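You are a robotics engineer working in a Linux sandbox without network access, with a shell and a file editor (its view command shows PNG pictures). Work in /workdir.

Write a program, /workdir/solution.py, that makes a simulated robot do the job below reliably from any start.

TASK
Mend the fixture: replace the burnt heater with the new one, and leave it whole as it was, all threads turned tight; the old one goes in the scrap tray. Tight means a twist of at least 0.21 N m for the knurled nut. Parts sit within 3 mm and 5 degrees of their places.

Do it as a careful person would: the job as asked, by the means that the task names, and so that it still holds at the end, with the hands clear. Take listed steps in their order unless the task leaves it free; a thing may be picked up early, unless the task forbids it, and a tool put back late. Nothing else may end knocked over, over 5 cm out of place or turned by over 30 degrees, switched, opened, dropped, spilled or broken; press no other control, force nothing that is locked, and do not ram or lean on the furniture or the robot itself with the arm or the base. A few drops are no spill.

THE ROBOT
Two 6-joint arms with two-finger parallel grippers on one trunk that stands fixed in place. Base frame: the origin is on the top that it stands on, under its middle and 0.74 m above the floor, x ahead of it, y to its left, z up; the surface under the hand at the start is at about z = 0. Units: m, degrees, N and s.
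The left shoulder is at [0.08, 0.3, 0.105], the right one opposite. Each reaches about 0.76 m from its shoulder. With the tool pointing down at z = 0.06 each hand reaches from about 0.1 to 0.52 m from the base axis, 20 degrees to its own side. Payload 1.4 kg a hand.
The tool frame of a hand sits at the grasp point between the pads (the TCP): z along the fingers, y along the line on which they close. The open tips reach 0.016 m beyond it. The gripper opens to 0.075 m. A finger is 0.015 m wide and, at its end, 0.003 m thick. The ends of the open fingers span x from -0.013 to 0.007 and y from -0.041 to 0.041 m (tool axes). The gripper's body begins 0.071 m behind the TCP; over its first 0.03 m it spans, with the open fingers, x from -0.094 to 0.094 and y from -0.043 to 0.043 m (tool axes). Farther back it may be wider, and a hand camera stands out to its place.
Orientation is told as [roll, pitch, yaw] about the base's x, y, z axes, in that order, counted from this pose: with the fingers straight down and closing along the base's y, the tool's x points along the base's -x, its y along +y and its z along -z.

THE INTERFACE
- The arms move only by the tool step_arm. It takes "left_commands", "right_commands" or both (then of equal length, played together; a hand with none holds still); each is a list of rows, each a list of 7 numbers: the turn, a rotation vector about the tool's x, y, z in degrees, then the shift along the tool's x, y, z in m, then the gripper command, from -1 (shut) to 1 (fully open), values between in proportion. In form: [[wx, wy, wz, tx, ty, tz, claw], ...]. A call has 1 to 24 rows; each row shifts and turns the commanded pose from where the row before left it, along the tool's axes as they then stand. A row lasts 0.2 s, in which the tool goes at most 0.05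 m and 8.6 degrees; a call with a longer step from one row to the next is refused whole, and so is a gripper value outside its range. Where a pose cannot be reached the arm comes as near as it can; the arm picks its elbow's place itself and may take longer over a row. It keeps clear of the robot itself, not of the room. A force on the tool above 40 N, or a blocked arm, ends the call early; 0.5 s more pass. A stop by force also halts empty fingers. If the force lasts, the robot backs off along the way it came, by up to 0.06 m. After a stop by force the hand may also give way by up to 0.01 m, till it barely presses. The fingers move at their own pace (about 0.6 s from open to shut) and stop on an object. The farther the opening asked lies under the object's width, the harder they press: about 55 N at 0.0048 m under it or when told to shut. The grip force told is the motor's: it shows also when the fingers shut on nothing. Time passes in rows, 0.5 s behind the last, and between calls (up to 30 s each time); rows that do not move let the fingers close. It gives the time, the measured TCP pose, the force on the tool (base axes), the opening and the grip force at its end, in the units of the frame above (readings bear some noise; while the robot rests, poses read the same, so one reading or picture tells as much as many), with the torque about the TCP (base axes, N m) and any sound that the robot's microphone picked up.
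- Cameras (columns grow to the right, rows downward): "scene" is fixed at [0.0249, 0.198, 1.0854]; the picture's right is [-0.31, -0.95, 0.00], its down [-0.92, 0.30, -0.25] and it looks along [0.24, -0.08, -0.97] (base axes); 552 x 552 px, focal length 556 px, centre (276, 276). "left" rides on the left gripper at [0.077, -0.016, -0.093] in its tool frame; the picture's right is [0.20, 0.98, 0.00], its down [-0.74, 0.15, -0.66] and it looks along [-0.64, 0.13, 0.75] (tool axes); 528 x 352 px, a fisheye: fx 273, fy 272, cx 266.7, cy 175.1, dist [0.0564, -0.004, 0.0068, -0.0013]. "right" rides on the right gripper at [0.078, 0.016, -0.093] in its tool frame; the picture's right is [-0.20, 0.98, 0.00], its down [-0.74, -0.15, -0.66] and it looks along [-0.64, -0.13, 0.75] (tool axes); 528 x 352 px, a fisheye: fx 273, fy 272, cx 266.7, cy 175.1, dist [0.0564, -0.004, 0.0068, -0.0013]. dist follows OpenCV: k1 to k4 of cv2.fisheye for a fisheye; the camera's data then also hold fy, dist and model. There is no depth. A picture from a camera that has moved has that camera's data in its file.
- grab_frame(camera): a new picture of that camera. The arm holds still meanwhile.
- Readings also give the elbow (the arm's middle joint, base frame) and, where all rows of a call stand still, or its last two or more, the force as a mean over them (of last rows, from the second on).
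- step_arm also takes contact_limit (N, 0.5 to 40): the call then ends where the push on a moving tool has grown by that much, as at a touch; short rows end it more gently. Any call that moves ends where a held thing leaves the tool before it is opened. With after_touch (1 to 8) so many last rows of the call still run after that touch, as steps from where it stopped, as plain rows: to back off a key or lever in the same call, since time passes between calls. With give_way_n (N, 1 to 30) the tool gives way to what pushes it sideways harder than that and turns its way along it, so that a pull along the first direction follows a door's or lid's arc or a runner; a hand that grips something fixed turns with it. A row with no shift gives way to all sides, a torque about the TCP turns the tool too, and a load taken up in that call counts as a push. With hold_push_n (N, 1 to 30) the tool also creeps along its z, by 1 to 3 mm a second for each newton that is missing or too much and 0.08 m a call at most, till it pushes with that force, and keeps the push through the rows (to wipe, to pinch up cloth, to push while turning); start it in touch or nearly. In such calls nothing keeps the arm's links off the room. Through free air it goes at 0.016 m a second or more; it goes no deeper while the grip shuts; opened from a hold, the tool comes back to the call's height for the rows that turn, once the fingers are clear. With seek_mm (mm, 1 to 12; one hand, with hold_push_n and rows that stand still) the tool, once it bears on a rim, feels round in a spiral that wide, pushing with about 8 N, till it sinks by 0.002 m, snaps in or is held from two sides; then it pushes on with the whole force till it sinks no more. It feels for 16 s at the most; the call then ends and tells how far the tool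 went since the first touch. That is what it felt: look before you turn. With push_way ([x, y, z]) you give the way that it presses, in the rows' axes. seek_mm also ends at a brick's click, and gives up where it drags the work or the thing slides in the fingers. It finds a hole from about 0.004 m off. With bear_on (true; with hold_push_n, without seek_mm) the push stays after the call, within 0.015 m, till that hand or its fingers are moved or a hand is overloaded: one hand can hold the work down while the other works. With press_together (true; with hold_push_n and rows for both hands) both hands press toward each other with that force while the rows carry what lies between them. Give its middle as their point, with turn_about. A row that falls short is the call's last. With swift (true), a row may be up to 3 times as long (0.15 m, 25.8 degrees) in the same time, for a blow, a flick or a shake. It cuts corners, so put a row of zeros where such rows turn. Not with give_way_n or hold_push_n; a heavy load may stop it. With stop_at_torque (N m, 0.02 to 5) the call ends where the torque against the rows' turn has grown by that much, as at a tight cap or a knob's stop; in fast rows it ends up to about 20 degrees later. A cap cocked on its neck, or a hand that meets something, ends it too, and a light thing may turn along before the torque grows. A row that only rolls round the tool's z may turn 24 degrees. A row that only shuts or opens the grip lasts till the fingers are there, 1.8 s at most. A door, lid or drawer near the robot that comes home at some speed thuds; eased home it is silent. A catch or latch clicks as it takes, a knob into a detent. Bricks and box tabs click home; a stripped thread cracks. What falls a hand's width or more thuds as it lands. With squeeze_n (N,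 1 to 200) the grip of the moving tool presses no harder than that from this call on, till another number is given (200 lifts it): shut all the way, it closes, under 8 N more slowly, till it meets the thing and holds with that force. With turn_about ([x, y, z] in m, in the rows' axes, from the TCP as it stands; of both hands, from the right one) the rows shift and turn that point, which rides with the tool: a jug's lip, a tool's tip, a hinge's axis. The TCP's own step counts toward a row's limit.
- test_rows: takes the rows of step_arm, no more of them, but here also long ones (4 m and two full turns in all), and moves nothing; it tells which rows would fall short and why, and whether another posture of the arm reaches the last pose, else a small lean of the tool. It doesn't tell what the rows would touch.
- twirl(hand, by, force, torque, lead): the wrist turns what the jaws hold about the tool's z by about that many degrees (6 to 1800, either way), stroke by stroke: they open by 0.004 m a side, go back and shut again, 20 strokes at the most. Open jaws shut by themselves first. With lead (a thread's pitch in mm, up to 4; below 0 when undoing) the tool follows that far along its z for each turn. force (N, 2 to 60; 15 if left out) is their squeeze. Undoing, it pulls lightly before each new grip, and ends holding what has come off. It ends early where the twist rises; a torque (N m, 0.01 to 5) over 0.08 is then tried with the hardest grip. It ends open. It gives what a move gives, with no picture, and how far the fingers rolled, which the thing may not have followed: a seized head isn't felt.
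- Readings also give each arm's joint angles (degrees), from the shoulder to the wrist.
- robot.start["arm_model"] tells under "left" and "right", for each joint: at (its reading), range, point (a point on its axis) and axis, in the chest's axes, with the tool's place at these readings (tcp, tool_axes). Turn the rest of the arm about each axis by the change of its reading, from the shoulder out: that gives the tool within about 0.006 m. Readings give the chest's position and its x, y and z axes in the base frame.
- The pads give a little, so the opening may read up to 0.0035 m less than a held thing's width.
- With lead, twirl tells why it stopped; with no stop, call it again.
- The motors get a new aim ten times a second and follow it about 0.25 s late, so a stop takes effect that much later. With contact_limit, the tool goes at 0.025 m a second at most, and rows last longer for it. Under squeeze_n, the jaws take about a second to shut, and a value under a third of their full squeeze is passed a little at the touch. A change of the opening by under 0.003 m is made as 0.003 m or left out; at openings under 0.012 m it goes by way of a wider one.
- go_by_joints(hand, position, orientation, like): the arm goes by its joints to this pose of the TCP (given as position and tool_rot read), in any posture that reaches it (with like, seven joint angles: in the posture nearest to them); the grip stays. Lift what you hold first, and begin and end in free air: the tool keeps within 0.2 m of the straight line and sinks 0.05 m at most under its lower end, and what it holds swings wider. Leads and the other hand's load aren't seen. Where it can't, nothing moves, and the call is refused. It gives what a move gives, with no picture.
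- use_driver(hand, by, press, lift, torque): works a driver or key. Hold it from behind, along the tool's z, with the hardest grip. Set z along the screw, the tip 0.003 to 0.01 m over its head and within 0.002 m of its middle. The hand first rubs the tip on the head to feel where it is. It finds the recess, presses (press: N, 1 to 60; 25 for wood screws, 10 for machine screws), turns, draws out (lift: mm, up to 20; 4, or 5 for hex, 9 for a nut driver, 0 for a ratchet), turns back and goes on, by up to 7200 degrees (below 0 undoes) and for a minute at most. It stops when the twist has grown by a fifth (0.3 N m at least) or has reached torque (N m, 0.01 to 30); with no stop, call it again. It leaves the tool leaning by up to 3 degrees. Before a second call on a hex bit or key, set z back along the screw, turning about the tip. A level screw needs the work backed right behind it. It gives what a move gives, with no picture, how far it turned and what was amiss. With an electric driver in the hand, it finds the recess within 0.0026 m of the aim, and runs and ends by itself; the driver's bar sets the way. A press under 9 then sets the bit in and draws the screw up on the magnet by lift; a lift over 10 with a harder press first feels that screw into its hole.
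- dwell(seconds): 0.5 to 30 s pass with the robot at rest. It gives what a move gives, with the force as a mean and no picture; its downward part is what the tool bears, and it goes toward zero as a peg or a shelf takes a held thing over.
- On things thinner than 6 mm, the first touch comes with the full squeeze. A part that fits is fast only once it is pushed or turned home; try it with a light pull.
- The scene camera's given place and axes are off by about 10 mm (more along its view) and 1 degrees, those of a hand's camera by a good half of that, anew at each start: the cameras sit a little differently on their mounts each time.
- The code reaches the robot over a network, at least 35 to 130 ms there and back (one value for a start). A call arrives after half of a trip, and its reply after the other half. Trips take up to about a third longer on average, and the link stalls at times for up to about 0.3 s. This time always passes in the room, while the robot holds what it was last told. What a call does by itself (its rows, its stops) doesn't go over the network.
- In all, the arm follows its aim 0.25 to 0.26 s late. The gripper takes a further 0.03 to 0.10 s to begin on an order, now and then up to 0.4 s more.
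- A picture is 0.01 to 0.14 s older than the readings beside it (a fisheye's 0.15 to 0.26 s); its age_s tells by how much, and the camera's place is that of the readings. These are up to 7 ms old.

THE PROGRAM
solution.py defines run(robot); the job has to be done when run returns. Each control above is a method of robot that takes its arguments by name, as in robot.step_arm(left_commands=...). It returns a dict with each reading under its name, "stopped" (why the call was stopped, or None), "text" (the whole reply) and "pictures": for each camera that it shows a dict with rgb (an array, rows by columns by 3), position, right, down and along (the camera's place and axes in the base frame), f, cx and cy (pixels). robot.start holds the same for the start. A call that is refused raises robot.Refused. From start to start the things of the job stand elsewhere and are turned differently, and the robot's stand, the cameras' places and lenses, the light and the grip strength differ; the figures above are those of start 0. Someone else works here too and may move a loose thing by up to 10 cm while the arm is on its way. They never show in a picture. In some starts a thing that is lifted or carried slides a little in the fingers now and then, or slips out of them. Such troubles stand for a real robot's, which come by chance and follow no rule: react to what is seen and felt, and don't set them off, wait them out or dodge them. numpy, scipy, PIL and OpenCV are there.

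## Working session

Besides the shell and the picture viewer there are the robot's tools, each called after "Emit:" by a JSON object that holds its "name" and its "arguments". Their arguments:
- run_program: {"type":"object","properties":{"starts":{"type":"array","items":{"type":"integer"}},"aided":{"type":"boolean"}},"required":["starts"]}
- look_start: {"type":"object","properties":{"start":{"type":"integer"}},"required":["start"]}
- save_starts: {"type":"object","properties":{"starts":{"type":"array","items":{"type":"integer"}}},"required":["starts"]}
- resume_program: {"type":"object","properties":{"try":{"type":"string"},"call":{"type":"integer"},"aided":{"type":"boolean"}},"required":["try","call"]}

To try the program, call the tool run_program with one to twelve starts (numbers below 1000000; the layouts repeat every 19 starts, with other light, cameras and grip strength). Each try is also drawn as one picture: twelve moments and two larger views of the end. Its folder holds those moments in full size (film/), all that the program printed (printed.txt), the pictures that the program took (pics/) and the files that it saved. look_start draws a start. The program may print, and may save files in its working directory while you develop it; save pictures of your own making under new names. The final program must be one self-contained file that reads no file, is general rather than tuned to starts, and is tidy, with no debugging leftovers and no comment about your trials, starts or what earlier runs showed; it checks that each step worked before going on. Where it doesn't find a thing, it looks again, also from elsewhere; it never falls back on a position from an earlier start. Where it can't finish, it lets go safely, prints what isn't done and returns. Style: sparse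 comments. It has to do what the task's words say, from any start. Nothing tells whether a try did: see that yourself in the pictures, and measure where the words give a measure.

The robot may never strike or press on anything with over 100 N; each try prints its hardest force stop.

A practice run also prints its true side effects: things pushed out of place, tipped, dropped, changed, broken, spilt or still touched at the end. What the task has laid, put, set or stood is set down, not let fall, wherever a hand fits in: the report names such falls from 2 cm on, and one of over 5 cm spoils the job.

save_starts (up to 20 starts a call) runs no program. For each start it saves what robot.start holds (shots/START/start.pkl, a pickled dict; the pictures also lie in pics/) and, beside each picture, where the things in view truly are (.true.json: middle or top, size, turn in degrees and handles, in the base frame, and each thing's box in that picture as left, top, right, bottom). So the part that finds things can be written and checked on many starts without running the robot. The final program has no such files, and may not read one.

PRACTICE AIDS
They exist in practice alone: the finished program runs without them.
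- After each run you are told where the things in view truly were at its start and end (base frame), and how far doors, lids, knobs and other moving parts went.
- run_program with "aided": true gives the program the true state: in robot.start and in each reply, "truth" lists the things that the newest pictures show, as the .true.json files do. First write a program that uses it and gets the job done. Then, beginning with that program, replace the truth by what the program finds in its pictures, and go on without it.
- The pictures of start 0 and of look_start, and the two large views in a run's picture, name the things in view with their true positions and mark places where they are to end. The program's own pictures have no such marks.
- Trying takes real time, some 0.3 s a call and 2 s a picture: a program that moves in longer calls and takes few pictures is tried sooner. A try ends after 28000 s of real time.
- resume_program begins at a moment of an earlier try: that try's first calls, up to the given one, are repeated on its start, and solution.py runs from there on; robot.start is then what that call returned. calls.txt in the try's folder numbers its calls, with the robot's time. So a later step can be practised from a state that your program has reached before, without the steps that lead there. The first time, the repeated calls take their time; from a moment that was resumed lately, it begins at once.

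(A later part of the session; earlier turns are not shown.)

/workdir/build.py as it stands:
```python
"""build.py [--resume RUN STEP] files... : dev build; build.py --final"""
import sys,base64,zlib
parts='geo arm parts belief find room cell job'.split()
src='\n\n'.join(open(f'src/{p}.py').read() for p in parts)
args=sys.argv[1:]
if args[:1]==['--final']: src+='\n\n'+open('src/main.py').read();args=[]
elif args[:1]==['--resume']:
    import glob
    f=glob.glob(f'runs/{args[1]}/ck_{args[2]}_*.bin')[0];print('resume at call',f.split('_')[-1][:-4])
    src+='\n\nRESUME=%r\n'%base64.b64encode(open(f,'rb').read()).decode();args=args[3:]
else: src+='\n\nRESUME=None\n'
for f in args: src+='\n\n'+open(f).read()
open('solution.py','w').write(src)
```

```bash
cd /workdir && ls && wc -l src/*.py devtop.py build.py && cat src/geo.py src/arm.py
```

```text
D.pkl
G.pkl
ana1.py
build.py
bundle.py
dev.py
devtop.py
exp1.py
exp2.py
fing.pkl
fing2.pkl
fit2.py
fit3.py
fit4.py
fit5.py
fit6.py
kin.py
mont.py
old
pics
runs
shots
solution.py
src
start0
t.py
tfind.py
troom.py
v
views.pkl
views2.pkl
  252 src/arm.py
   71 src/belief.py
  167 src/cell.py
   44 src/find.py
  339 src/geo.py
  269 src/job.py
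   65 src/parts.py
   76 src/room.py
   96 devtop.py
   13 build.py
 1392 total
import itertools

import cv2
import numpy as np
from scipy.spatial import ConvexHull
from scipy.spatial.transform import Rotation

MM = 0.001
DEG = np.pi / 180
UP = np.array([0.0, 0.0, 1.0])
FLIP = np.diag([-1.0, 1.0, -1.0, 1.0])
norm = np.linalg.norm


class Mishap(Exception):
    """A step went wrong and may be tried again."""


class Trouble(Exception):
    """The job can't go on."""


# Geometry


def turn(vector):
    return cv2.Rodrigues(np.asarray(vector, float))[0]


def turn_of(matrix):
    return Rotation.from_matrix(matrix[:3, :3]).as_rotvec()


def pose(place=(0, 0, 0), axes=None, yaw=0.0):
    T = np.eye(4)
    T[:3, :3] = turn(UP * yaw) if axes is None else Rotation.from_matrix(axes).as_matrix()
    T[:3, 3] = place
    return T


def inv(T):
    back = np.eye(4)
    back[:3, :3] = T[:3, :3].T
    back[:3, 3] = -T[:3, :3].T @ T[:3, 3]
    return back


def apply(T, points):
    return np.asarray(points, float) @ T[:3, :3].T + T[:3, 3]


def nudge(change):
    T = np.eye(4)
    T[:3, :3] = turn(change[3:])
    T[:3, 3] = change[:3]
    return T


def nudge_of(T):
    return np.r_[T[:3, 3], turn_of(T)]


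def rigid_sway(lever):
    """How a point moves with a nudge about an origin that lies lever away."""
    return np.block([[np.eye(3), np.cross(np.eye(3), lever).T], [np.zeros((3, 3)), np.eye(3)]])


def raised(T, height):
    return pose(UP * height) @ T


def at_height(T, z):
    return raised(T, z - T[2, 3])


def yaw_of(T):
    return np.arctan2(-T[0, 1], T[1, 1])


def wrap(angle, period=2 * np.pi):
    return (angle + period / 2) % period - period / 2


def spread(shift, tilt):
    return np.diag(np.r_[np.ones(3) * shift * MM, np.ones(3) * tilt * DEG] ** 2)


def lattice(*axes):
    return np.stack(np.meshgrid(*axes, indexing="ij"), -1).reshape(-1, len(axes))


class Shape:
    """Edge points, with the faces that meet there, and the convex solids that can hide them."""

    def __init__(self, edges=(), solids=()):
        self.edges = np.array(edges, float).reshape(-1, 13)
        self.points, self.steps, self.face_a, self.face_b = np.split(self.edges[:, :12], 4, 1)
        self.rounded = self.edges[:, 12] > 0
        self.solids = list(solids)

    def __add__(self, other):
        return Shape(np.r_[self.edges, other.edges], self.solids + other.solids)

    def moved(self, T):
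        R = T[:3, :3].T
        edges = np.c_[apply(T, self.points), self.steps @ R, self.face_a @ R, self.face_b @ R, self.rounded]
        return Shape(edges, [(normals @ R, offsets + normals @ R @ T[:3, 3]) for normals, offsets in self.solids])

    def bulk(self, grow=0.0):
        return Shape([], [(normals, offsets + grow) for normals, offsets in self.solids])

    def depth(self, view, rays):
        """How far along each ray from the camera the shape begins; view is its pose in the camera's frame."""
        origin, local = inv(view)[:3, 3], rays @ view[:3, :3]
        nearest = np.full(len(rays), np.inf)
        for normals, offsets in self.solids:
            along = normals @ local.T
            t = (offsets - 0.2 * MM - normals @ origin)[:, None] / np.where(np.abs(along) < 1e-12, 1e-12, along)
            enter = np.where(along < 0, t, 0).max(0)
            leave = np.where(along >= 0, t, np.inf).min(0)
            nearest = np.minimum(nearest, np.where(enter < leave, enter, np.inf))
        return nearest

    def showing(self, picture, view, screen):
        """Indices of the edge points that show; screen holds what else may hide them, in the camera's frame."""
        sight = inv(view)[:3, 3] - self.points
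        a, b = (sight * self.face_a).sum(1) > 0, (sight * self.face_b).sum(1) > 0
        points = apply(view, self.points)
        index = np.flatnonzero(np.where(self.rounded, a != b, a | b) & (points[:, 2] > 0.01) & picture.inside(picture.project(points)))
        index = index[self.depth(view, points[index]) > 1]
        return index[screen.depth(np.eye(4), points[index]) > 1]


def line(a, b, face_a, face_b, rounded=False):
    a, b = np.array(a) * MM, np.array(b) * MM
    n = max(1, round(norm(b - a) / (1.5 * MM)))
    return [np.r_[a + (b - a) * (i + 0.5) / n, (b - a) / n, face_a, face_b, rounded] for i in range(n)]


def prism(corners, low, high, edges="tbs"):
    """An upright prism in mm; edges names those to look for: top, bottom, sides."""
    corners = np.asarray(corners, float)
    sides = np.roll(corners, -1, 0) - corners
    out = np.c_[sides[:, 1], -sides[:, 0], np.zeros(len(sides))] / norm(sides, axis=1)[:, None]
    rows = []
    for i, (a, b) in enumerate(zip(corners, corners + sides)):
        if "t" in edges:
            rows += line([*a, high], [*b, high], UP, out[i])
        if "b" in edges:
            rows += line([*a, low], [*b, low], -UP, out[i])
        if "s" in edges:
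            rows += line([*a, low], [*a, high], out[i - 1], out[i], len(corners) > 4)
    return Shape(rows, [(np.r_[out, [UP, -UP]], np.r_[(out[:, :2] * corners).sum(1), high, -low] * MM)])


def oblong(length, width, x=0, y=0):
    return np.array([[-1, -1], [1, -1], [1, 1], [-1, 1]]) * [length / 2, width / 2] + [x, y]


def circle(diameter, x=0):
    sides = 24 if diameter > 15 else 12
    angles = np.arange(sides) * 2 * np.pi / sides
    return np.c_[np.cos(angles), np.sin(angles)] * diameter / (1 + np.cos(np.pi / sides)) + [x, 0]


def mark(corners, z):
    """An outline on a top face."""
    return Shape([row for a, b in zip(corners, np.roll(corners, -1, 0)) for row in line([*a, z], [*b, z], UP, UP)])


def hull(corners):
    planes = np.unique(ConvexHull(np.array(corners) * MM).equations.round(7), axis=0)
    return Shape([], [(planes[:, :3], -planes[:, 3])])


# Pictures


def colours(rgb):
    """Masks of the colours that matter, judged against the green of the table."""
    light = np.log(cv2.GaussianBlur(rgb, (0, 0), 0.6) + 8)
    red, blue, level = light[..., 0] - light[..., 1], light[..., 2] - light[..., 1], light.mean(2)
    green = (red < -0.1) & (blue < -0.03) & (level > 3.2)
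    r, b, usual = (np.median(x[green]) if green.mean() > 0.02 else other for x, other in ((red, -0.28), (blue, -0.24), (level, 4.5)))
    table = (red < 0.4 * r) & (blue < 0.3 * b) & (level > usual - 1.1)
    return {
        "table": table,
        "bare": cv2.erode(cv2.medianBlur(table.astype(np.uint8), 5), np.ones((3, 3), np.uint8)) > 0,
        "blue": (blue > b + 0.35) & (red < -0.15),
        "red": red > 0.55,
        "copper": (red > 0.04) & (red < 0.9) & (level > usual - 0.9),
        "dark": ~table & (level < usual - 0.15),
        "grey": ~table & (red < 0.4) & (blue < 0.25),
    }


class Picture:
    def __init__(self, data):
        self.rgb = data["rgb"]
        self.pose = pose(data["position"], np.c_[data["right"], data["down"], data["along"]])
        self.focal = np.array([data["f"], data.get("fy", data["f"])])
        self.centre = np.array([data["cx"], data["cy"]]) - 0.5
        self.dist = data["dist"] if data.get("model") == "fisheye" else None
        self.size = np.array(self.rgb.shape[1::-1])
        self.soft = cv2.GaussianBlur(self.rgb.astype(np.float32), (0, 0), 0.5)
        self.slope = [cv2.Scharr(self.soft, -1, *d) / 32 for d in ((1, 0), (0, 1))]
        self.level = cv2.GaussianBlur(self.soft.mean(2), (0, 0), 2) + 30
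        self.fields, self.colours = {}, colours(self.soft)

    def bend(self, angle):
        a, k = angle * angle, self.dist
        return angle * (1 + a * (k[0] + a * (k[1] + a * (k[2] + a * k[3]))))

    def project(self, points):
        xy, z = points[..., :2], points[..., 2:]
        if self.dist is None:
            return xy / np.maximum(z, 1e-3) * self.focal + self.centre
        r = np.hypot(xy[..., :1], xy[..., 1:]) + 1e-12
        return xy / r * self.bend(np.minimum(np.arctan2(r, z), 1.6)) * self.focal + self.centre

    def inside(self, pixels, margin=3):
        return ((pixels > margin) & (pixels < self.size - 1 - margin)).all(-1)

    def nearest(self, pixels):
        at = np.clip(np.rint(pixels), 0, self.size - 1).astype(int)
        return at[..., 1], at[..., 0]

    def shows(self, colour, points):
        pixels = self.project(points)
        return self.colours[colour][self.nearest(pixels)] & self.inside(pixels, 0)

    def sample(self, image, pixels):
        p = pixels.astype(np.float32)
        return cv2.remap(image, p[..., 0], p[..., 1], cv2.INTER_LINEAR, borderMode=cv2.BORDER_REPLICATE)

    def outline(self, points, steps):
        """Pixels, normals and weights of edge points given in the camera's frame."""
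        pixels = self.project(points)
        way = self.project(points + steps) - pixels
        length = np.hypot(way[..., 0], way[..., 1]) + 1e-9
        return pixels, way[..., ::-1] * [1, -1] / length[..., None], np.minimum(length, 4) / 4

    def field(self, reach):
        """Edge strength for eight directions, smeared over some pixels."""
        if reach not in self.fields:
            gx, gy = self.slope
            xx, xy, yy = (cv2.GaussianBlur((a * b).sum(2), (0, 0), 0.8) for a, b in ((gx, gx), (gx, gy), (gy, gy)))
            angle = 0.5 * np.arctan2(2 * xy, xx - yy)
            contrast = np.maximum(np.hypot(xx - yy, 2 * xy) ** 0.5 - 1.5, 0) / self.level
            strength = contrast**2 / (contrast**2 + 0.08**2)
            disc = cv2.getStructuringElement(cv2.MORPH_ELLIPSE, (reach // 2 * 2 + 1,) * 2)
            layers = [cv2.dilate(strength * np.cos(angle - k * np.pi / 8) ** 16, disc) for k in range(8)]
            layers = np.array([cv2.GaussianBlur(layer, (0, 0), reach / 2.5) for layer in layers])
            self.fields[reach] = layers - 0.6 * layers.mean(0)
        return self.fields[reach]

    def support(self, points, steps, reach):
        """How well each of many sets of edge points lies on edges."""
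        pixels, normals, _ = self.outline(points, steps)
        way = np.rint(np.arctan2(normals[..., 1], normals[..., 0]) * 8 / np.pi).astype(int) % 8
        return np.where(self.inside(pixels), self.field(reach)[(way, *self.nearest(pixels))], 0.1).mean(-1)

    def edges_near(self, pixels, normals, reach):
        """Offsets and strengths (0 to 1) of the best few edges across each point."""
        spots = pixels[:, None] + np.arange(-reach - 1, reach + 2)[:, None] * normals[:, None]
        gx, gy = (self.sample(g, spots) for g in self.slope)
        nx, ny = normals[:, 0, None, None], normals[:, 1, None, None]
        across = norm(gx * nx + gy * ny, axis=2)
        along = norm(gx * ny - gy * nx, axis=2)
        a, b, c = across[:, :-2], across[:, 1:-1], across[:, 2:]
        contrast = (np.maximum(across - 1.5 * along - 1, 0) / self.sample(self.level, spots))[:, 1:-1]
        strength = np.where((b >= a) & (b > c) & self.inside(spots[:, 1:-1], 1), contrast**2 / (contrast**2 + 0.07**2), 0)
        offsets = np.arange(-reach, reach + 1) + np.clip((a - c) / np.minimum(2 * (a + c - 2 * b), -1e-6), -0.5, 0.5)
        best = np.argsort(-strength, 1)[:, :5]
        return np.take_along_axis(offsets, best, 1), np.take_along_axis(strength, best, 1)


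class Fit:
    """A shape's edges fitted to one or more pictures, each given as (picture, shape, screen).

    guess is the expected pose in the camera's frame, slack its covariance as a nudge.
    """

    def __init__(self, sights, guess, slack, view, reaches):
        self.view, self.found, self.length, self.info = view, 0.0, 0.0, np.zeros((6, 6))
        prior = np.linalg.inv(slack)
        for reach in reaches:
            parts = [part for part in (self.measure(*sight, reach) for sight in sights) if part]
            if not parts:
                return
            J, offsets, strength, weight = map(np.concatenate, zip(*parts))
            off = nudge_of(inv(guess) @ self.view)
            change = np.zeros(6)
            for width in np.geomspace(reach / 2, max(0.6, reach / 6), 6):
                match = strength * np.exp(-0.5 * ((offsets - (J @ change)[:, None]) / width) ** 2)
                share = match / (match.sum(1, keepdims=True) + 0.15) * weight[:, None] / (3 * width**2)
                info = J.T @ (J * share.sum(1)[:, None])
                change = np.linalg.solve(info + prior, J.T @ (share * offsets).sum(1) - prior @ off)
            self.view = self.view @ nudge(change)
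        found = (strength * np.exp(-0.5 * (offsets - (J @ change)[:, None]) ** 2)).max(1)
        self.length, self.found, self.info = weight.sum(), found @ weight / weight.sum(), info

    def measure(self, picture, shape, screen, reach):
        index = shape.showing(picture, self.view, screen)
        if len(index) < 8:
            return None
        axes, local = self.view[:3, :3].T, shape.points[index]
        points = apply(self.view, local)
        pixels, normals, weight = picture.outline(points, shape.steps[index] @ axes)
        pull = np.stack([((picture.project(points + 1e-5 * axis) - pixels) * normals).sum(1) for axis in axes], 1) / 1e-5
        return np.c_[pull, np.cross(local, pull)], *picture.edges_near(pixels, normals, reach), weight


def match(sights, guess, slack):
    """The best fit among poses drawn from the slack, narrowing down in rounds."""
    random = np.random.default_rng(0)
    sets = []
    for picture, shape, screen in sights:
        index = shape.showing(picture, guess, screen)
        if len(index) >= 8:
            index = random.permutation(index)[: 160 // len(sights)]
            sets.append((picture, shape.points[index], shape.steps[index]))
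    fits = [Fit(sights, guess, slack, guess, (4, 3, 2))]
    if not sets:
        return fits[0]
    root = np.linalg.cholesky(slack)
    picture, points, _ = sets[0]
    moved = [picture.project(apply(guess @ nudge(change), points)) - picture.project(apply(guess, points)) for change in root.T]
    stray = np.sqrt(np.square(moved).sum(0).mean())
    draws = random.normal(size=(int(np.clip(6 * stray**2, 200, 4000)), 6)) * 1.2
    for reach in (r for r in (9, 5, 3) if r < 2 * stray):
        changes = draws @ root.T
        axes = (guess[:3, :3] @ Rotation.from_rotvec(changes[:, 3:]).as_matrix()).transpose(0, 2, 1)
        places = apply(guess, changes[:, None, :3])
        score = np.mean([p.support(points @ axes + places, steps @ axes, reach) for p, points, steps in sets], 0)
        best = draws[np.argsort(0.002 * (draws**2).sum(1) - score)[:12]]
        fits.append(Fit(sights, guess, slack, guess @ nudge(root @ best[0]), (reach, 3, 2)))
        draws = np.r_[best, np.repeat(best, 50, 0) + random.normal(size=(600, 6)) * min(0.6, 0.6 * reach / stray)]
    return max(fits, key=lambda fit: fit.found * fit.length**0.5)
# Arms

TRAVEL = 0.16
WIDEST = 0.075
LIMIT_MARGIN = 1.7 * DEG
FRICTION = np.array([0.3, 0.2, 0.92, 0.68, 0.7, 0.52]) * DEG
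SAG = np.array([0, -0.17, -0.15, 0, 0, 0]) * DEG
BACKLASH = np.array([0.18, 0.05, 0.04, 0.1, 0.13, 0.09]) * DEG
JERK = 0.12 * DEG
SUBSETS = [list(s) for n in range(1, 7) for s in itertools.combinations(range(6), n)]


def fingers(gap, eye_y):
    """The fingers' outline and bulk in the tool's frame, for a camera at that y."""
    shape = prism(oblong(76, 130, -31), -120, -57, "")
    for side in (-1, 1):
        def spot(x, y, z):
            return [x, side * (y + gap / MM / 2), z]

        near = [1, 0, 0]
        edges = line(spot(5.6, 3.2, 14.7), spot(5.6, 7.4, -9.2), near, near) + line(spot(5.6, 8.5, -12.4), spot(5.6, 22.9, -47.3), near, near)
        if gap / 2 - side * eye_y > 0.012:
            edges += line(spot(-9.8, -0.2, 11.9), spot(-44.6, 1.8, -27.4), near, near) + line(spot(4.9, 0.3, 16.4), spot(-7.2, -0.3, 14.2), near, near)
        shape += Shape(edges)
        slices = [[spot(x, y, z) for x in (5.6, far) for y in (0, out)] for z, far, out in ((16, -8, 3), (-10.5, -29, 7.7), (-49, -63, 23.7), (-90, -63, 25))]
        shape += hull(slices[0] + slices[1]) + hull(slices[1] + slices[2] + slices[3])
    return shape


class Arm:
    """Moves one arm in joint space, making up for its friction and for the errors of its readings."""

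    def __init__(self, robot, side):
        start = robot.start
        model = start["arm_model"][side]
        chest = pose(start["chest position"], np.transpose(start["chest axes"]))
        self.robot, self.name = robot, side
        self.used = [i for i, axis in enumerate(model["axis"]) if norm(axis) > 0.5]
        self.zero = np.array(model["at"])[self.used] * DEG
        self.low, self.high = np.array(model["range"])[self.used].T * DEG + [[LIMIT_MARGIN], [-LIMIT_MARGIN]]
        self.pivots = apply(chest, model["point"])[self.used]
        axes = np.array(model["axis"])[self.used] @ chest[:3, :3].T
        self.axes = axes / norm(axes, axis=1)[:, None]
        self.rest = chest @ pose(model["tcp"], np.transpose(model["tool_axes"]))
        self.base = self.pivots[0, :2]
        self.offset, self.drift, self.stand, self.wrist = np.zeros(6), np.zeros(6), np.eye(4), np.eye(4)
        self.q, self.moved = self.zero, np.zeros(6)
        self.motor = self.aim = self.q
        self.opening, self.gap = WIDEST, start[side + "_finger_gap"]
        self.mount = self.told_mount = inv(self.rest) @ Picture(start["pictures"][side]).pose
        self.load, self.ready, self.out = None, False, False
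        self.inward = -np.sign(self.base[1])

    def chain(self, q):
        """The tool's pose, and each joint's pivot and axis."""
        T, pivots, axes = np.eye(4), [], []
        for pivot, axis, angle in zip(self.pivots, self.axes, q - self.zero):
            pivots.append(T[:3, :3] @ pivot + T[:3, 3])
            axes.append(T[:3, :3] @ axis)
            R = turn(axis * angle)
            T[:3, 3] += T[:3, :3] @ (pivot - R @ pivot)
            T[:3, :3] = T[:3, :3] @ R
        return T @ self.rest, np.array(pivots), np.array(axes)

    def invert(self, goal, q, low=-np.inf, high=np.inf):
        """Joint angles for a pose of the chain; at a joint's limit the tool leans."""
        weight = np.array([1, 1, 1, 0.01, 0.01, 0.01])
        for _ in range(40):
            T, pivots, axes = self.chain(q)
            miss = weight * np.r_[goal[:3, 3] - T[:3, 3], turn_of(goal @ inv(T))]
            J = (weight * np.c_[np.cross(axes, T[:3, 3] - pivots), axes]).T
            step, free = np.zeros(6), np.ones(6, bool)
            for _ in range(3):
                A = J[:, free]
                step[free] = np.linalg.solve(A.T @ A + 1e-7 * np.eye(free.sum()), A.T @ (miss - J[:, ~free] @ step[~free]))
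                step *= min(1, 0.3 / max(np.abs(step).max(), 1e-9))
                allowed = np.clip(q + step, low, high) - q
                blocked = np.abs(allowed - step) > 1e-9
                step, free = allowed, free & ~blocked
                if not blocked.any() or not free.any():
                    break
            q = q + step
            if np.abs(step).max() < 1e-5:
                break
        return q

    def solve(self, goal, q):
        """Joint readings for a true pose."""
        error = self.offset + self.drift
        return self.invert(inv(self.stand) @ goal @ inv(self.wrist), q + error, self.low + error, self.high + error) - error

    def tool(self, q=None):
        return self.stand @ self.chain((self.q if q is None else q) + self.offset + self.drift)[0] @ self.wrist

    def lean(self, goal):
        """By what angle the tool would miss an upright pose."""
        bearing, distance, z, roll = self.polar(goal)
        q = self.zero
        for share in (0.5, 1):
            q = self.solve(self.upright(bearing * share, distance, z, roll * share), q)
        shift, spin = np.split(nudge_of(inv(goal) @ self.tool(q)), 2)
        return norm(spin) + norm(shift) / 0.05

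    def camera(self):
        return self.tool() @ self.mount

    def sway(self, point):
        """How a point that rides on the camera moves with each unknown."""
        T, pivots, axes = self.chain(self.q + self.offset + self.drift)
        axes = axes @ self.stand[:3, :3].T
        joints = np.c_[np.cross(axes, point - apply(self.stand, pivots)), axes].T
        return np.c_[joints, joints, rigid_sway(point - [*self.base, 0]), np.r_[(self.stand @ T)[:3, :3], np.zeros((3, 3))]]

    def correct(self, change):
        offset, drift, stand, wrist = np.split(change, [6, 12, 18])
        foot = pose([*self.base, 0])
        self.offset, self.drift = self.offset + offset, self.drift + drift
        self.stand, self.wrist = foot @ nudge(stand) @ inv(foot) @ self.stand, self.wrist @ pose(wrist)

    def polar(self, T):
        """Bearing and distance from the arm's base, height, and the tool's yaw from that bearing."""
        x, y = T[:2, 3] - self.base
        bearing = np.arctan2(y, x)
        return np.array([bearing, np.hypot(x, y), T[2, 3], wrap(yaw_of(T) - bearing)])

    def upright(self, bearing, distance, z, roll):
        return pose([*(self.base + distance * np.array([np.cos(bearing), np.sin(bearing)])), z], yaw=bearing + roll) @ FLIP

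    def note(self, told, seed):
        """Takes in a reading of the tool's pose; each link trails its motor by the backlash."""
        self.motor = self.invert(told, seed)
        q = np.clip(self.q, self.motor - BACKLASH, self.motor + BACKLASH)
        self.moved, self.q = self.moved + np.abs(q - self.q), q

    def band(self, q):
        """How far each joint's aim has to lead its motor before that moves."""
        return FRICTION + np.eye(6)[1] * 2.9 * DEG * self.polar(self.chain(q)[0])[1]

    def send(self, aims, hold=2, swift=False, **options):
        """Plays joint aims as rows."""
        rows, last, claw = [], self.chain(self.aim)[0], 2 * self.opening / WIDEST - 1
        for aim in aims:
            T = self.chain(aim)[0]
            shift, spin = np.split(nudge_of(inv(last) @ T), 2)
            n = int(max(norm(spin) / ((20 if swift else 8.3) * DEG), norm(shift) / 0.048)) + 1
            rows += [np.r_[spin / n / DEG, shift / n @ turn(spin * i / n), claw] for i in range(n)]
            last, self.aim = T, aim
        rows += [np.r_[np.zeros(6), claw]] * hold
        for chunk in np.array_split(np.array(rows), (len(rows) + 23) // 24):
            reply = self.robot.step_arm(**{self.name + "_commands": chunk.tolist()}, swift=swift, **options)
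            axes = Rotation.from_euler("xyz", reply[self.name + "_tool_rot"], degrees=True).as_matrix()
            self.note(pose(reply[self.name + "_position"], axes) @ FLIP, np.array(reply[self.name + "_joint angles"])[self.used] * DEG)
            self.gap = reply[self.name + "_finger_gap"]
            if reply["stopped"] or "out of reach" in reply["text"]:
                self.aim = self.motor
                raise Mishap(reply["stopped"] or "out of reach")

    def follow(self, path, free=True, gentle=False, **options):
        """Follows joint angles. In free air, where the motors come to rest tells where their aim is."""
        before, anchor, aim, way, aims = self.motor, self.q, self.aim, np.zeros(6), []
        for q in path:
            moves = np.abs(q - anchor) > 0.06 * DEG
            now = np.where(moves, np.sign(q - anchor), way)
            self.q, way = np.where(now != way, anchor, self.q), now
            lead = way * (self.band(q) + BACKLASH) + SAG
            if gentle and not aims:
                aims.append(np.where(moves, anchor + lead, aim))
            aim, anchor = np.where(moves, q + lead, aim), np.where(moves, q, anchor)
            aims.append(aim)
        self.send(aims, **options)
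        if free:
            band, lag = self.band(self.q), self.aim - self.motor - SAG
            slid = (way != 0) & (np.abs(self.motor - before) > 0.08 * DEG)
            self.aim = self.motor + SAG + np.where(slid, 0.3 * lag + 0.7 * way * band, np.clip(lag, -1.2 * band, 1.2 * band))

    def trace(self, goals):
        path = [self.q]
        for goal in goals:
            path.append(self.solve(goal, path[-1]))
        return path[1:]

    def move(self, goal, step=0.025, **options):
        """Goes in a straight line, slowing at the end."""
        start = self.tool()
        change = nudge_of(inv(start) @ goal)
        n = int(max(norm(change[:3]) / step, norm(change[3:]) / (7.5 * DEG))) + 1
        shares = [*np.arange(1, n) / n, 1 - 0.3 / n, 1]
        self.follow(self.trace(start @ nudge(change * s) for s in shares), gentle=step < 0.015, **options)

    def swing(self, goal):
        """Goes round the base to an upright pose."""
        start, end = self.polar(self.tool()), self.polar(goal)
        change = end - start
        n = int(max(norm(goal[:3, 3] - self.tool()[:3, 3]) / 0.035, abs(change[0] + change[3]) / (7.8 * DEG), abs(change[3]) / (12 * DEG))) + 1
        shares = [*np.arange(1, n) / n, 1 - 0.3 / n, 1]
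        self.follow(self.trace(self.upright(*(start + change * s)) for s in shares))

    def roll(self, place, roll, rise=0.0, **options):
        """Turns the upright tool about the plumb line through a place."""
        start = self.polar(place)
        start[3] = self.polar(self.tool())[3]
        change = np.array([0, 0, rise, roll - start[3]])
        n = int(abs(change[3]) / (15 * DEG)) + 1
        shares = [0.3 / n, *np.arange(1, n) / n, 1 - 0.3 / n, 1]
        self.follow(self.trace(self.upright(*(start + change * s)) for s in shares), swift=True, **options)

    def settle(self, goal, tolerance=0.3 * MM, weight=(1, 1, 0.5, 0.03, 0.03, 0.03)):
        """Trims the pose with those joints whose jerks cost the least."""
        goal = self.tool(self.solve(goal, self.q))
        for _ in range(4):
            T = self.tool()
            miss = np.r_[goal[:3, 3] - T[:3, 3], turn_of(goal @ inv(T))] * weight
            J = self.sway(T[:3, 3])[:, :6] * np.array(weight)[:, None]
            jerks = (JERK * norm(J, axis=0)) ** 2
            best, least = None, miss @ miss - (0.1 * MM) ** 2
            for subset in SUBSETS:
                change = np.zeros(6)
                change[subset] = np.linalg.lstsq(J[:, subset], miss, rcond=None)[0]
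                change = np.clip(self.q + change, np.minimum(self.low, self.q), np.maximum(self.high, self.q)) - self.q
                cost = norm(miss - J @ change) ** 2 + 0.5 * jerks[subset].sum()
                if cost < least:
                    best, least = change, cost
            if best is None or norm(miss) < tolerance:
                break
            self.follow([self.q + best], gentle=True)

    def relax(self):
        self.send([self.motor + SAG])

    def grip(self, opening):
        self.opening = min(opening, WIDEST)
        self.send([], hold=1)

    def grab(self):
        picture = Picture(self.robot.grab_frame(camera=self.name)["pictures"][self.name])
        self.note(picture.pose @ inv(self.told_mount), self.motor)
        return picture

    def find_mount(self):
        """Finds where the camera really sits from how it sees the fingers."""
        sights = []
        for opening in (0.015, 0.03, 0.055, WIDEST):
            self.grip(opening)
            sights.append((self.grab(), self.gap))
        mount = self.told_mount
        for slack in (spread(7, 0.6), spread(1.5, 0.6)):
            shapes = [(picture, Shape(fingers(gap, mount[1, 3]).edges), Shape()) for picture, gap in sights]
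            fit = match(shapes, pose(inv(mount)[:3, 3], self.told_mount[:3, :3].T), slack)
            mount = inv(fit.view)
        if fit.found > 0.6:
            self.mount = mount
        return fit.found > 0.6
```

```bash
cd /workdir && cat src/parts.py src/belief.py src/find.py src/room.py
```

```text
# The things, in mm, each with its origin under its middle; x runs along the bar

POSTS, PINS = (-80, 80), (-49, 49)
TRAY_FLOOR = 4 * MM


def hexagon(diameter, x):
    angles = np.arange(6) * np.pi / 3 + np.pi / 6
    return np.c_[np.cos(angles), np.sin(angles)] * diameter / 2 + [x, 0]


def rounded(length, width, radius):
    angles = np.arange(4)[:, None] * np.pi / 2 + np.linspace(np.pi, 1.5 * np.pi, 4)
    middles = oblong(length - 2 * radius, width - 2 * radius)[:, None]
    return (middles + radius * np.stack([np.cos(angles), np.sin(angles)], -1)).reshape(-1, 2)


class Thing:
    """period is the turn after which it looks the same; grasp and entry are heights over its foot:
    that of the TCP, and that by which it must rise to be clear of its seat."""

    def __init__(self, name, shape, size, colour, period=180, seat=(0, 0, 0), grasp=0, entry=0):
        self.name, self.shape, self.colour = name, shape, colour
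        self.size, self.period = np.array(size) * MM, period * DEG
        self.seat, self.grasp, self.entry = pose(np.array(seat) * MM), grasp * MM, entry * MM
        self.face = lattice(np.linspace(-0.32, 0.32, 5), [-0.25, 0, 0.25], [1]) * self.size
        self.pose = self.hold = None

    def correct(self, change):
        self.pose = self.pose @ pose([*change[:2], 0], yaw=change[2])


def make_fixture():
    shape = prism(oblong(209.3, 109.1), 0, 11.6, "t") + prism(oblong(60, 60), 11.6, 25.9) + mark(oblong(36.9, 36.9), 25.9)
    for post, pin, clamp in zip(POSTS, PINS, (-112.8, 112.8)):
        shape += prism(hexagon(13.9, post), 11.6, 67.5, "st") + prism(circle(7.7, post), 67.5, 95.7, "st")
        shape += prism(circle(12, pin), 11.6, 44.2, "st") + prism(circle(4.7, pin), 44.2, 57.5, "st")
        shape += prism(oblong(24.6, 20.3, clamp), 0, 15.4, "t") + prism(hexagon(11, clamp * 1.03), 15.4, 20, "t")
    fixture = Thing("fixture", shape, (250, 110, 109), "blue")
    fixture.face = lattice(np.linspace(-50, 50, 7), [-6, 6], [84.7]) * MM
    return fixture


def make_nut(post):
    shape = prism(circle(29.6), 14.3, 24) + prism(circle(16.3), 0, 14.3, "sb")
    return Thing("nut", shape, (29.6, 29.6, 24), "dark", 0, (post, 0, 85), 22, 10.7)


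def make_bar():
    shape = sum((mark(circle(10.3, post), 11) for post in POSTS), prism(oblong(188, 26.1), 0, 11))
    return Thing("load bar", shape, (188, 26.1, 11), "blue", 180, (0, 0, 73.7), 18.5, 22)


def make_sink():
    shape = prism(oblong(111.6, 53.7), 0, 6.1) + prism(oblong(80, 53.7), 6.1, 27, "s") + mark(oblong(80, 26.2), 27)
    shape = sum((mark(circle(6.8, pin), 6.1) for pin in PINS), shape)
    return Thing("heat sink", shape, (111.6, 53.7, 27), "grey", 180, (0, 0, 46), 25, 11.5)


def make_heater(name, colour):
    return Thing(name, prism(oblong(31.8, 31.8), 0, 28), (31.8, 31.8, 28), colour, 90, (0, 0, 18), 28, 8)


def make_tray():
    return Thing("tray", prism(rounded(130, 100, 10), 0, 28), (130, 100, 28), "red")
# What is where

DRIFT_SPREAD = np.array([0.12, 0.12, 0.15, 0.2, 0.2, 0.2]) * DEG
ARM_SPREAD = np.r_[np.array([2, 1.5, 2, 2.5, 2.5, 2.5]) * DEG, DRIFT_SPREAD, np.array([6, 6, 3]) * MM, np.array([1.5, 1.5, 0.1]) * DEG, [1.5 * MM] * 3]
SCENE_SPREAD = np.r_[np.array([12, 12, 18]) * MM, [1.2 * DEG] * 3]
PLAY = np.array([0.1, 0.03, 0.05, 0.1, 0.15, 0.15]) * DEG


class Overview:
    name, load = "scene", None

    def __init__(self, robot):
        self.robot, self.pose = robot, Picture(robot.start["pictures"]["scene"]).pose

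    def camera(self):
        return self.pose

    def sway(self, point):
        return rigid_sway(point - self.pose[:3, 3])

    def correct(self, change):
        self.pose = pose(self.pose[:3, 3] + change[:3], turn(change[3:]) @ self.pose[:3, :3])

    def grab(self):
        return Picture(self.robot.grab_frame(camera="scene")["pictures"]["scene"])


class Belief:
    """A Kalman filter over the errors of the cameras' poses and the places of resting things."""

    def __init__(self):
        self.slots, self.cov = {}, np.zeros((0, 0))

    def reset(self, owner, spreads):
        if owner not in self.slots:
            self.slots[owner] = len(self.cov) + np.arange(len(spreads))
            self.cov = np.pad(self.cov, (0, len(spreads)))
        slot = self.slots[owner]
        self.cov[slot, :] = self.cov[:, slot] = 0
        self.cov[slot, slot] = np.square(spreads)

    def doubt(self, thing, shift, angle):
        slot = self.slots[thing]
        self.cov[slot, slot] += np.square([shift * MM, shift * MM, angle * DEG])

    def age(self, arm):
        """Lets go of what was known of an arm's passing errors as it moves."""
        slot, keep = self.slots[arm][6:12], np.exp(-norm(arm.moved) / (60 * DEG))
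        self.cov[slot, :] *= keep
        self.cov[:, slot] *= keep
        self.cov[slot, slot] += (1 - keep**2) * DRIFT_SPREAD**2 + PLAY**2 * np.minimum(arm.moved / (0.3 * DEG), 1)
        arm.drift, arm.moved = arm.drift * keep, np.zeros(6)

    def expect(self, eye, thing):
        """The thing's pose in the camera's frame, its covariance, and how it hangs on the unknowns."""
        H = np.zeros((6, len(self.cov)))
        H[:, self.slots[eye]] = -np.kron(np.eye(2), thing.pose[:3, :3].T) @ eye.sway(thing.pose[:3, 3])
        H[[0, 1, 5], self.slots[thing]] = 1
        return inv(eye.camera()) @ thing.pose, H @ self.cov @ H.T + spread(0.2, 0.1), H

    def update(self, eye, thing, fit):
        total = np.zeros(len(self.cov))
        for _ in range(3):
            guess, slack, H = self.expect(eye, thing)
            gain = self.cov @ H.T @ np.linalg.inv(slack)
            change = gain @ (nudge_of(inv(guess) @ fit.view) + H @ total) - total
            total += change
            for owner, slot in self.slots.items():
                owner.correct(change[slot])
        self.cov -= gain @ (slack - np.linalg.inv(np.linalg.inv(slack) + fit.info)) @ gain.T
        self.cov = (self.cov + self.cov.T) / 2
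# Finding things


def likeness(picture, thing, fit):
    """How far a fit looks like the thing standing on the table, from 0 to 1."""
    face = picture.shows(thing.colour, apply(fit.view, thing.face)).mean()
    body = np.zeros(picture.size[::-1], np.uint8)
    pixels = picture.project(apply(fit.view, thing.shape.points))
    cv2.fillConvexPoly(body, cv2.convexHull(np.rint(pixels).astype(np.int32)), 1)
    near, far = (cv2.dilate(body, np.ones((n, n), np.uint8)) for n in (5, 11))
    table = picture.colours["table"][far > near].mean() if (far > near).any() else 0
    return fit.found * min(1, face / 0.7) * min(1, 0.2 + table / 0.6) * min(1, fit.length / 12)


def search(picture, camera, thing, shape, screen, region):
    """The best (likeness, pose, fit) for a thing anywhere in a region, given by two corners."""
    back = inv(camera)
    spots = lattice(*(np.arange(low, high, 4 * MM) for low, high in zip(*region)), [0])
    spots = spots[picture.shows(thing.colour, apply(back, spots + UP * thing.face[0, 2]))]
    rim = np.flatnonzero(shape.face_a[:, 2] > 0.9)
    rim = rim[shape.points[rim, 2] > 0.7 * thing.face[0, 2]]
    rim = rim[:: max(1, len(rim) // 40)]
    scores, places = [np.zeros(0)], [np.zeros((0, 4))]
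    for yaw in np.arange(0, thing.period + 0.001, min(30 * DEG, 0.012 / thing.size[0])):
        R = turn(UP * yaw).T
        share = picture.shows(thing.colour, apply(back, spots[:, None] + thing.face @ R)).mean(1)
        likely = spots[share > 0.45]
        points = apply(back, likely[:, None] + shape.points[rim] @ R)
        scores.append(picture.support(points, shape.steps[rim] @ R @ camera[:3, :3], 3 if picture.dist is None else 9) + 0.3 * share[share > 0.45])
        places.append(np.c_[likely, np.full(len(likely), yaw)])
    scores, places = np.concatenate(scores), np.concatenate(places)
    tilt = 1.2 if picture.dist is None else 3
    slack = np.diag(np.square([4 * MM, 4 * MM, 3 * MM, tilt * DEG, tilt * DEG, min(8 * DEG, 0.007 / thing.size[0])]))
    best = (0, None, None)
    for _ in range(10):
        if not len(scores):
            break
        place = places[scores.argmax()]
        fit = match([(picture, shape, screen)], back @ pose(place[:3], yaw=place[3]), slack)
        found = camera @ fit.view
        best = max(best, (likeness(picture, thing, fit), pose([*found[:2, 3], 0], yaw=yaw_of(found)), fit), key=lambda x: x[0])
        others = norm(places[:, :3] - place[:3], axis=1) > 0.6 * thing.size[1]
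        scores, places = scores[others], places[others]
    return best
# Where there is room

CELL, CORNER, CELLS = 0.005, np.array([-0.1, -0.85]), np.array([160, 340])
LEVELS = np.array([0, 12, 25, 40, 60, 85, 115, 150, 200]) * MM
AMPLE = 0.025


def underside(gap):
    """Points on the lower side of the hand, in the tool's frame."""
    points = [*lattice(np.linspace(-94, 100, 9), [-45, 0, 45], [-71]), *lattice([-69, -30, 7], [-65, 65], [-57])]
    for z, far, out in ((16, -8, 3), (3, -18, 5), (-10, -29, 8), (-30, -46, 16), (-49, -63, 24)):
        points += [*lattice(np.linspace(far, 6, 3), np.array([-1, 1]) * (gap / MM / 2 + out), [z])]
    return np.array(points) * MM


class Room:
    """How high anything may stand on each patch: no higher than the lowest line of sight to bare table."""

    def __init__(self):
        self.cells = np.c_[lattice(*map(np.arange, CELLS)) * CELL + CORNER, np.zeros(CELLS.prod())]
        self.top = np.ones(len(self.cells))
        self.distances = None

    def carve(self, picture, camera):
        for level in LEVELS[LEVELS < camera[2, 3] - 0.04]:
            unsure = np.flatnonzero(self.top > level)
            self.top[unsure[picture.shows("bare", apply(inv(camera), self.cells[unsure] + UP * level))]] = level

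    def chart(self, standing, ignored=()):
        """Works out the distances to obstacles; known things are given as (shape, pose)."""
        top, known, sky = self.top.copy(), np.zeros(len(self.top)), pose(-UP * 100)
        for shapes, counts in ((standing, 1), (ignored, 0)):
            for shape, T in shapes:
                near = np.flatnonzero(norm(self.cells[:, :2] - T[:2, 3], axis=1) < 0.17)
                rays = apply(sky, self.cells[near])
                top[near[shape.bulk(0.018).depth(sky @ T, rays) < 2]] = 0
                known[near] = np.maximum(known[near], counts * 100 * (1 - shape.bulk(0.002).depth(sky @ T, rays).clip(0, 1)))
        top = np.maximum(top, known).reshape(CELLS)
        self.distances = np.array([cv2.distanceTransform((top <= level).astype(np.uint8), cv2.DIST_L2, 5) for level in LEVELS]) * CELL - CELL / 2

    def clearance(self, points):
        """The least sideways distance of each set of points from anything that reaches up to them."""
        at = np.clip(np.rint((points[..., :2] - CORNER) / CELL).astype(int), 0, CELLS - 1)
        level = np.searchsorted(LEVELS, points[..., 2] - 0.006).clip(1) - 1
        return self.distances[level, at[..., 0], at[..., 1]].min(-1)

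    def ease(self, arm, places, yaw, gap):
        """How easily the upright hand works at each place, in metres of spare room."""
        offset = places[:, :2] - arm.base
        distance, bearing = norm(offset, axis=1), np.arctan2(offset[:, 1], offset[:, 0])
        roll = np.abs(wrap(yaw - bearing))
        room = self.clearance(places[:, None] + apply(pose(yaw=yaw) @ FLIP, underside(gap)))
        strain = 0.15 * (distance - 0.36).clip(0) + 0.4 * (0.21 - distance).clip(0) + 0.002 * roll**2 + 0.002 * bearing**4
        return np.where((roll < 108 * DEG) & (distance > 0.155) & (distance < 0.45), room.clip(max=AMPLE) - strain, -np.inf)

    def spots(self, arm, part, other, shared):
        """Tool poses that set the held part down in the clear, best first; shared ones suit the other arm too."""
        places = np.c_[lattice(np.arange(0.06, 0.5, 0.01), np.arange(-0.72, 0.72, 0.01)), np.full(44 * 144, part.grasp)]
        places = places[norm(places[:, :2] - arm.base, axis=1) < 0.43]
        foot = lattice(np.linspace(-0.5, 0.5, 9), [-0.5, 0, 0.5], [0]) * part.size - UP * part.grasp
        tall = self.clearance(places[:, None] + UP * 0.14) - 0.1
        cost = 0.02 * norm(places[:, :2] - arm.tool()[:2, 3], axis=1)
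        if not shared:
            cost += 0.1 * (0.45 - norm(places[:, :2] - other.base, axis=1)).clip(0, 0.08)
        gap, yaws, scores = part.size[1] + 0.02, np.arange(24) * 15 * DEG, []
        for yaw in yaws:
            around = self.clearance(places[:, None] + foot @ turn(UP * yaw).T) - 0.02
            score = self.ease(arm, places, yaw, gap) + np.minimum(np.minimum(around, tall) - AMPLE, 0) - cost
            if shared:
                score += np.max([self.ease(other, places, yaw + k * part.period, gap) for k in range(4)], 0)
            scores.append(np.where(around > -0.012, score, -np.inf))
        scores = np.array(scores)
        for index in np.argsort(-scores, None)[:200]:
            which, where = np.unravel_index(index, scores.shape)
            if scores[which, where] > -np.inf:
                yield pose(places[where], yaw=yaws[which]) @ FLIP
```

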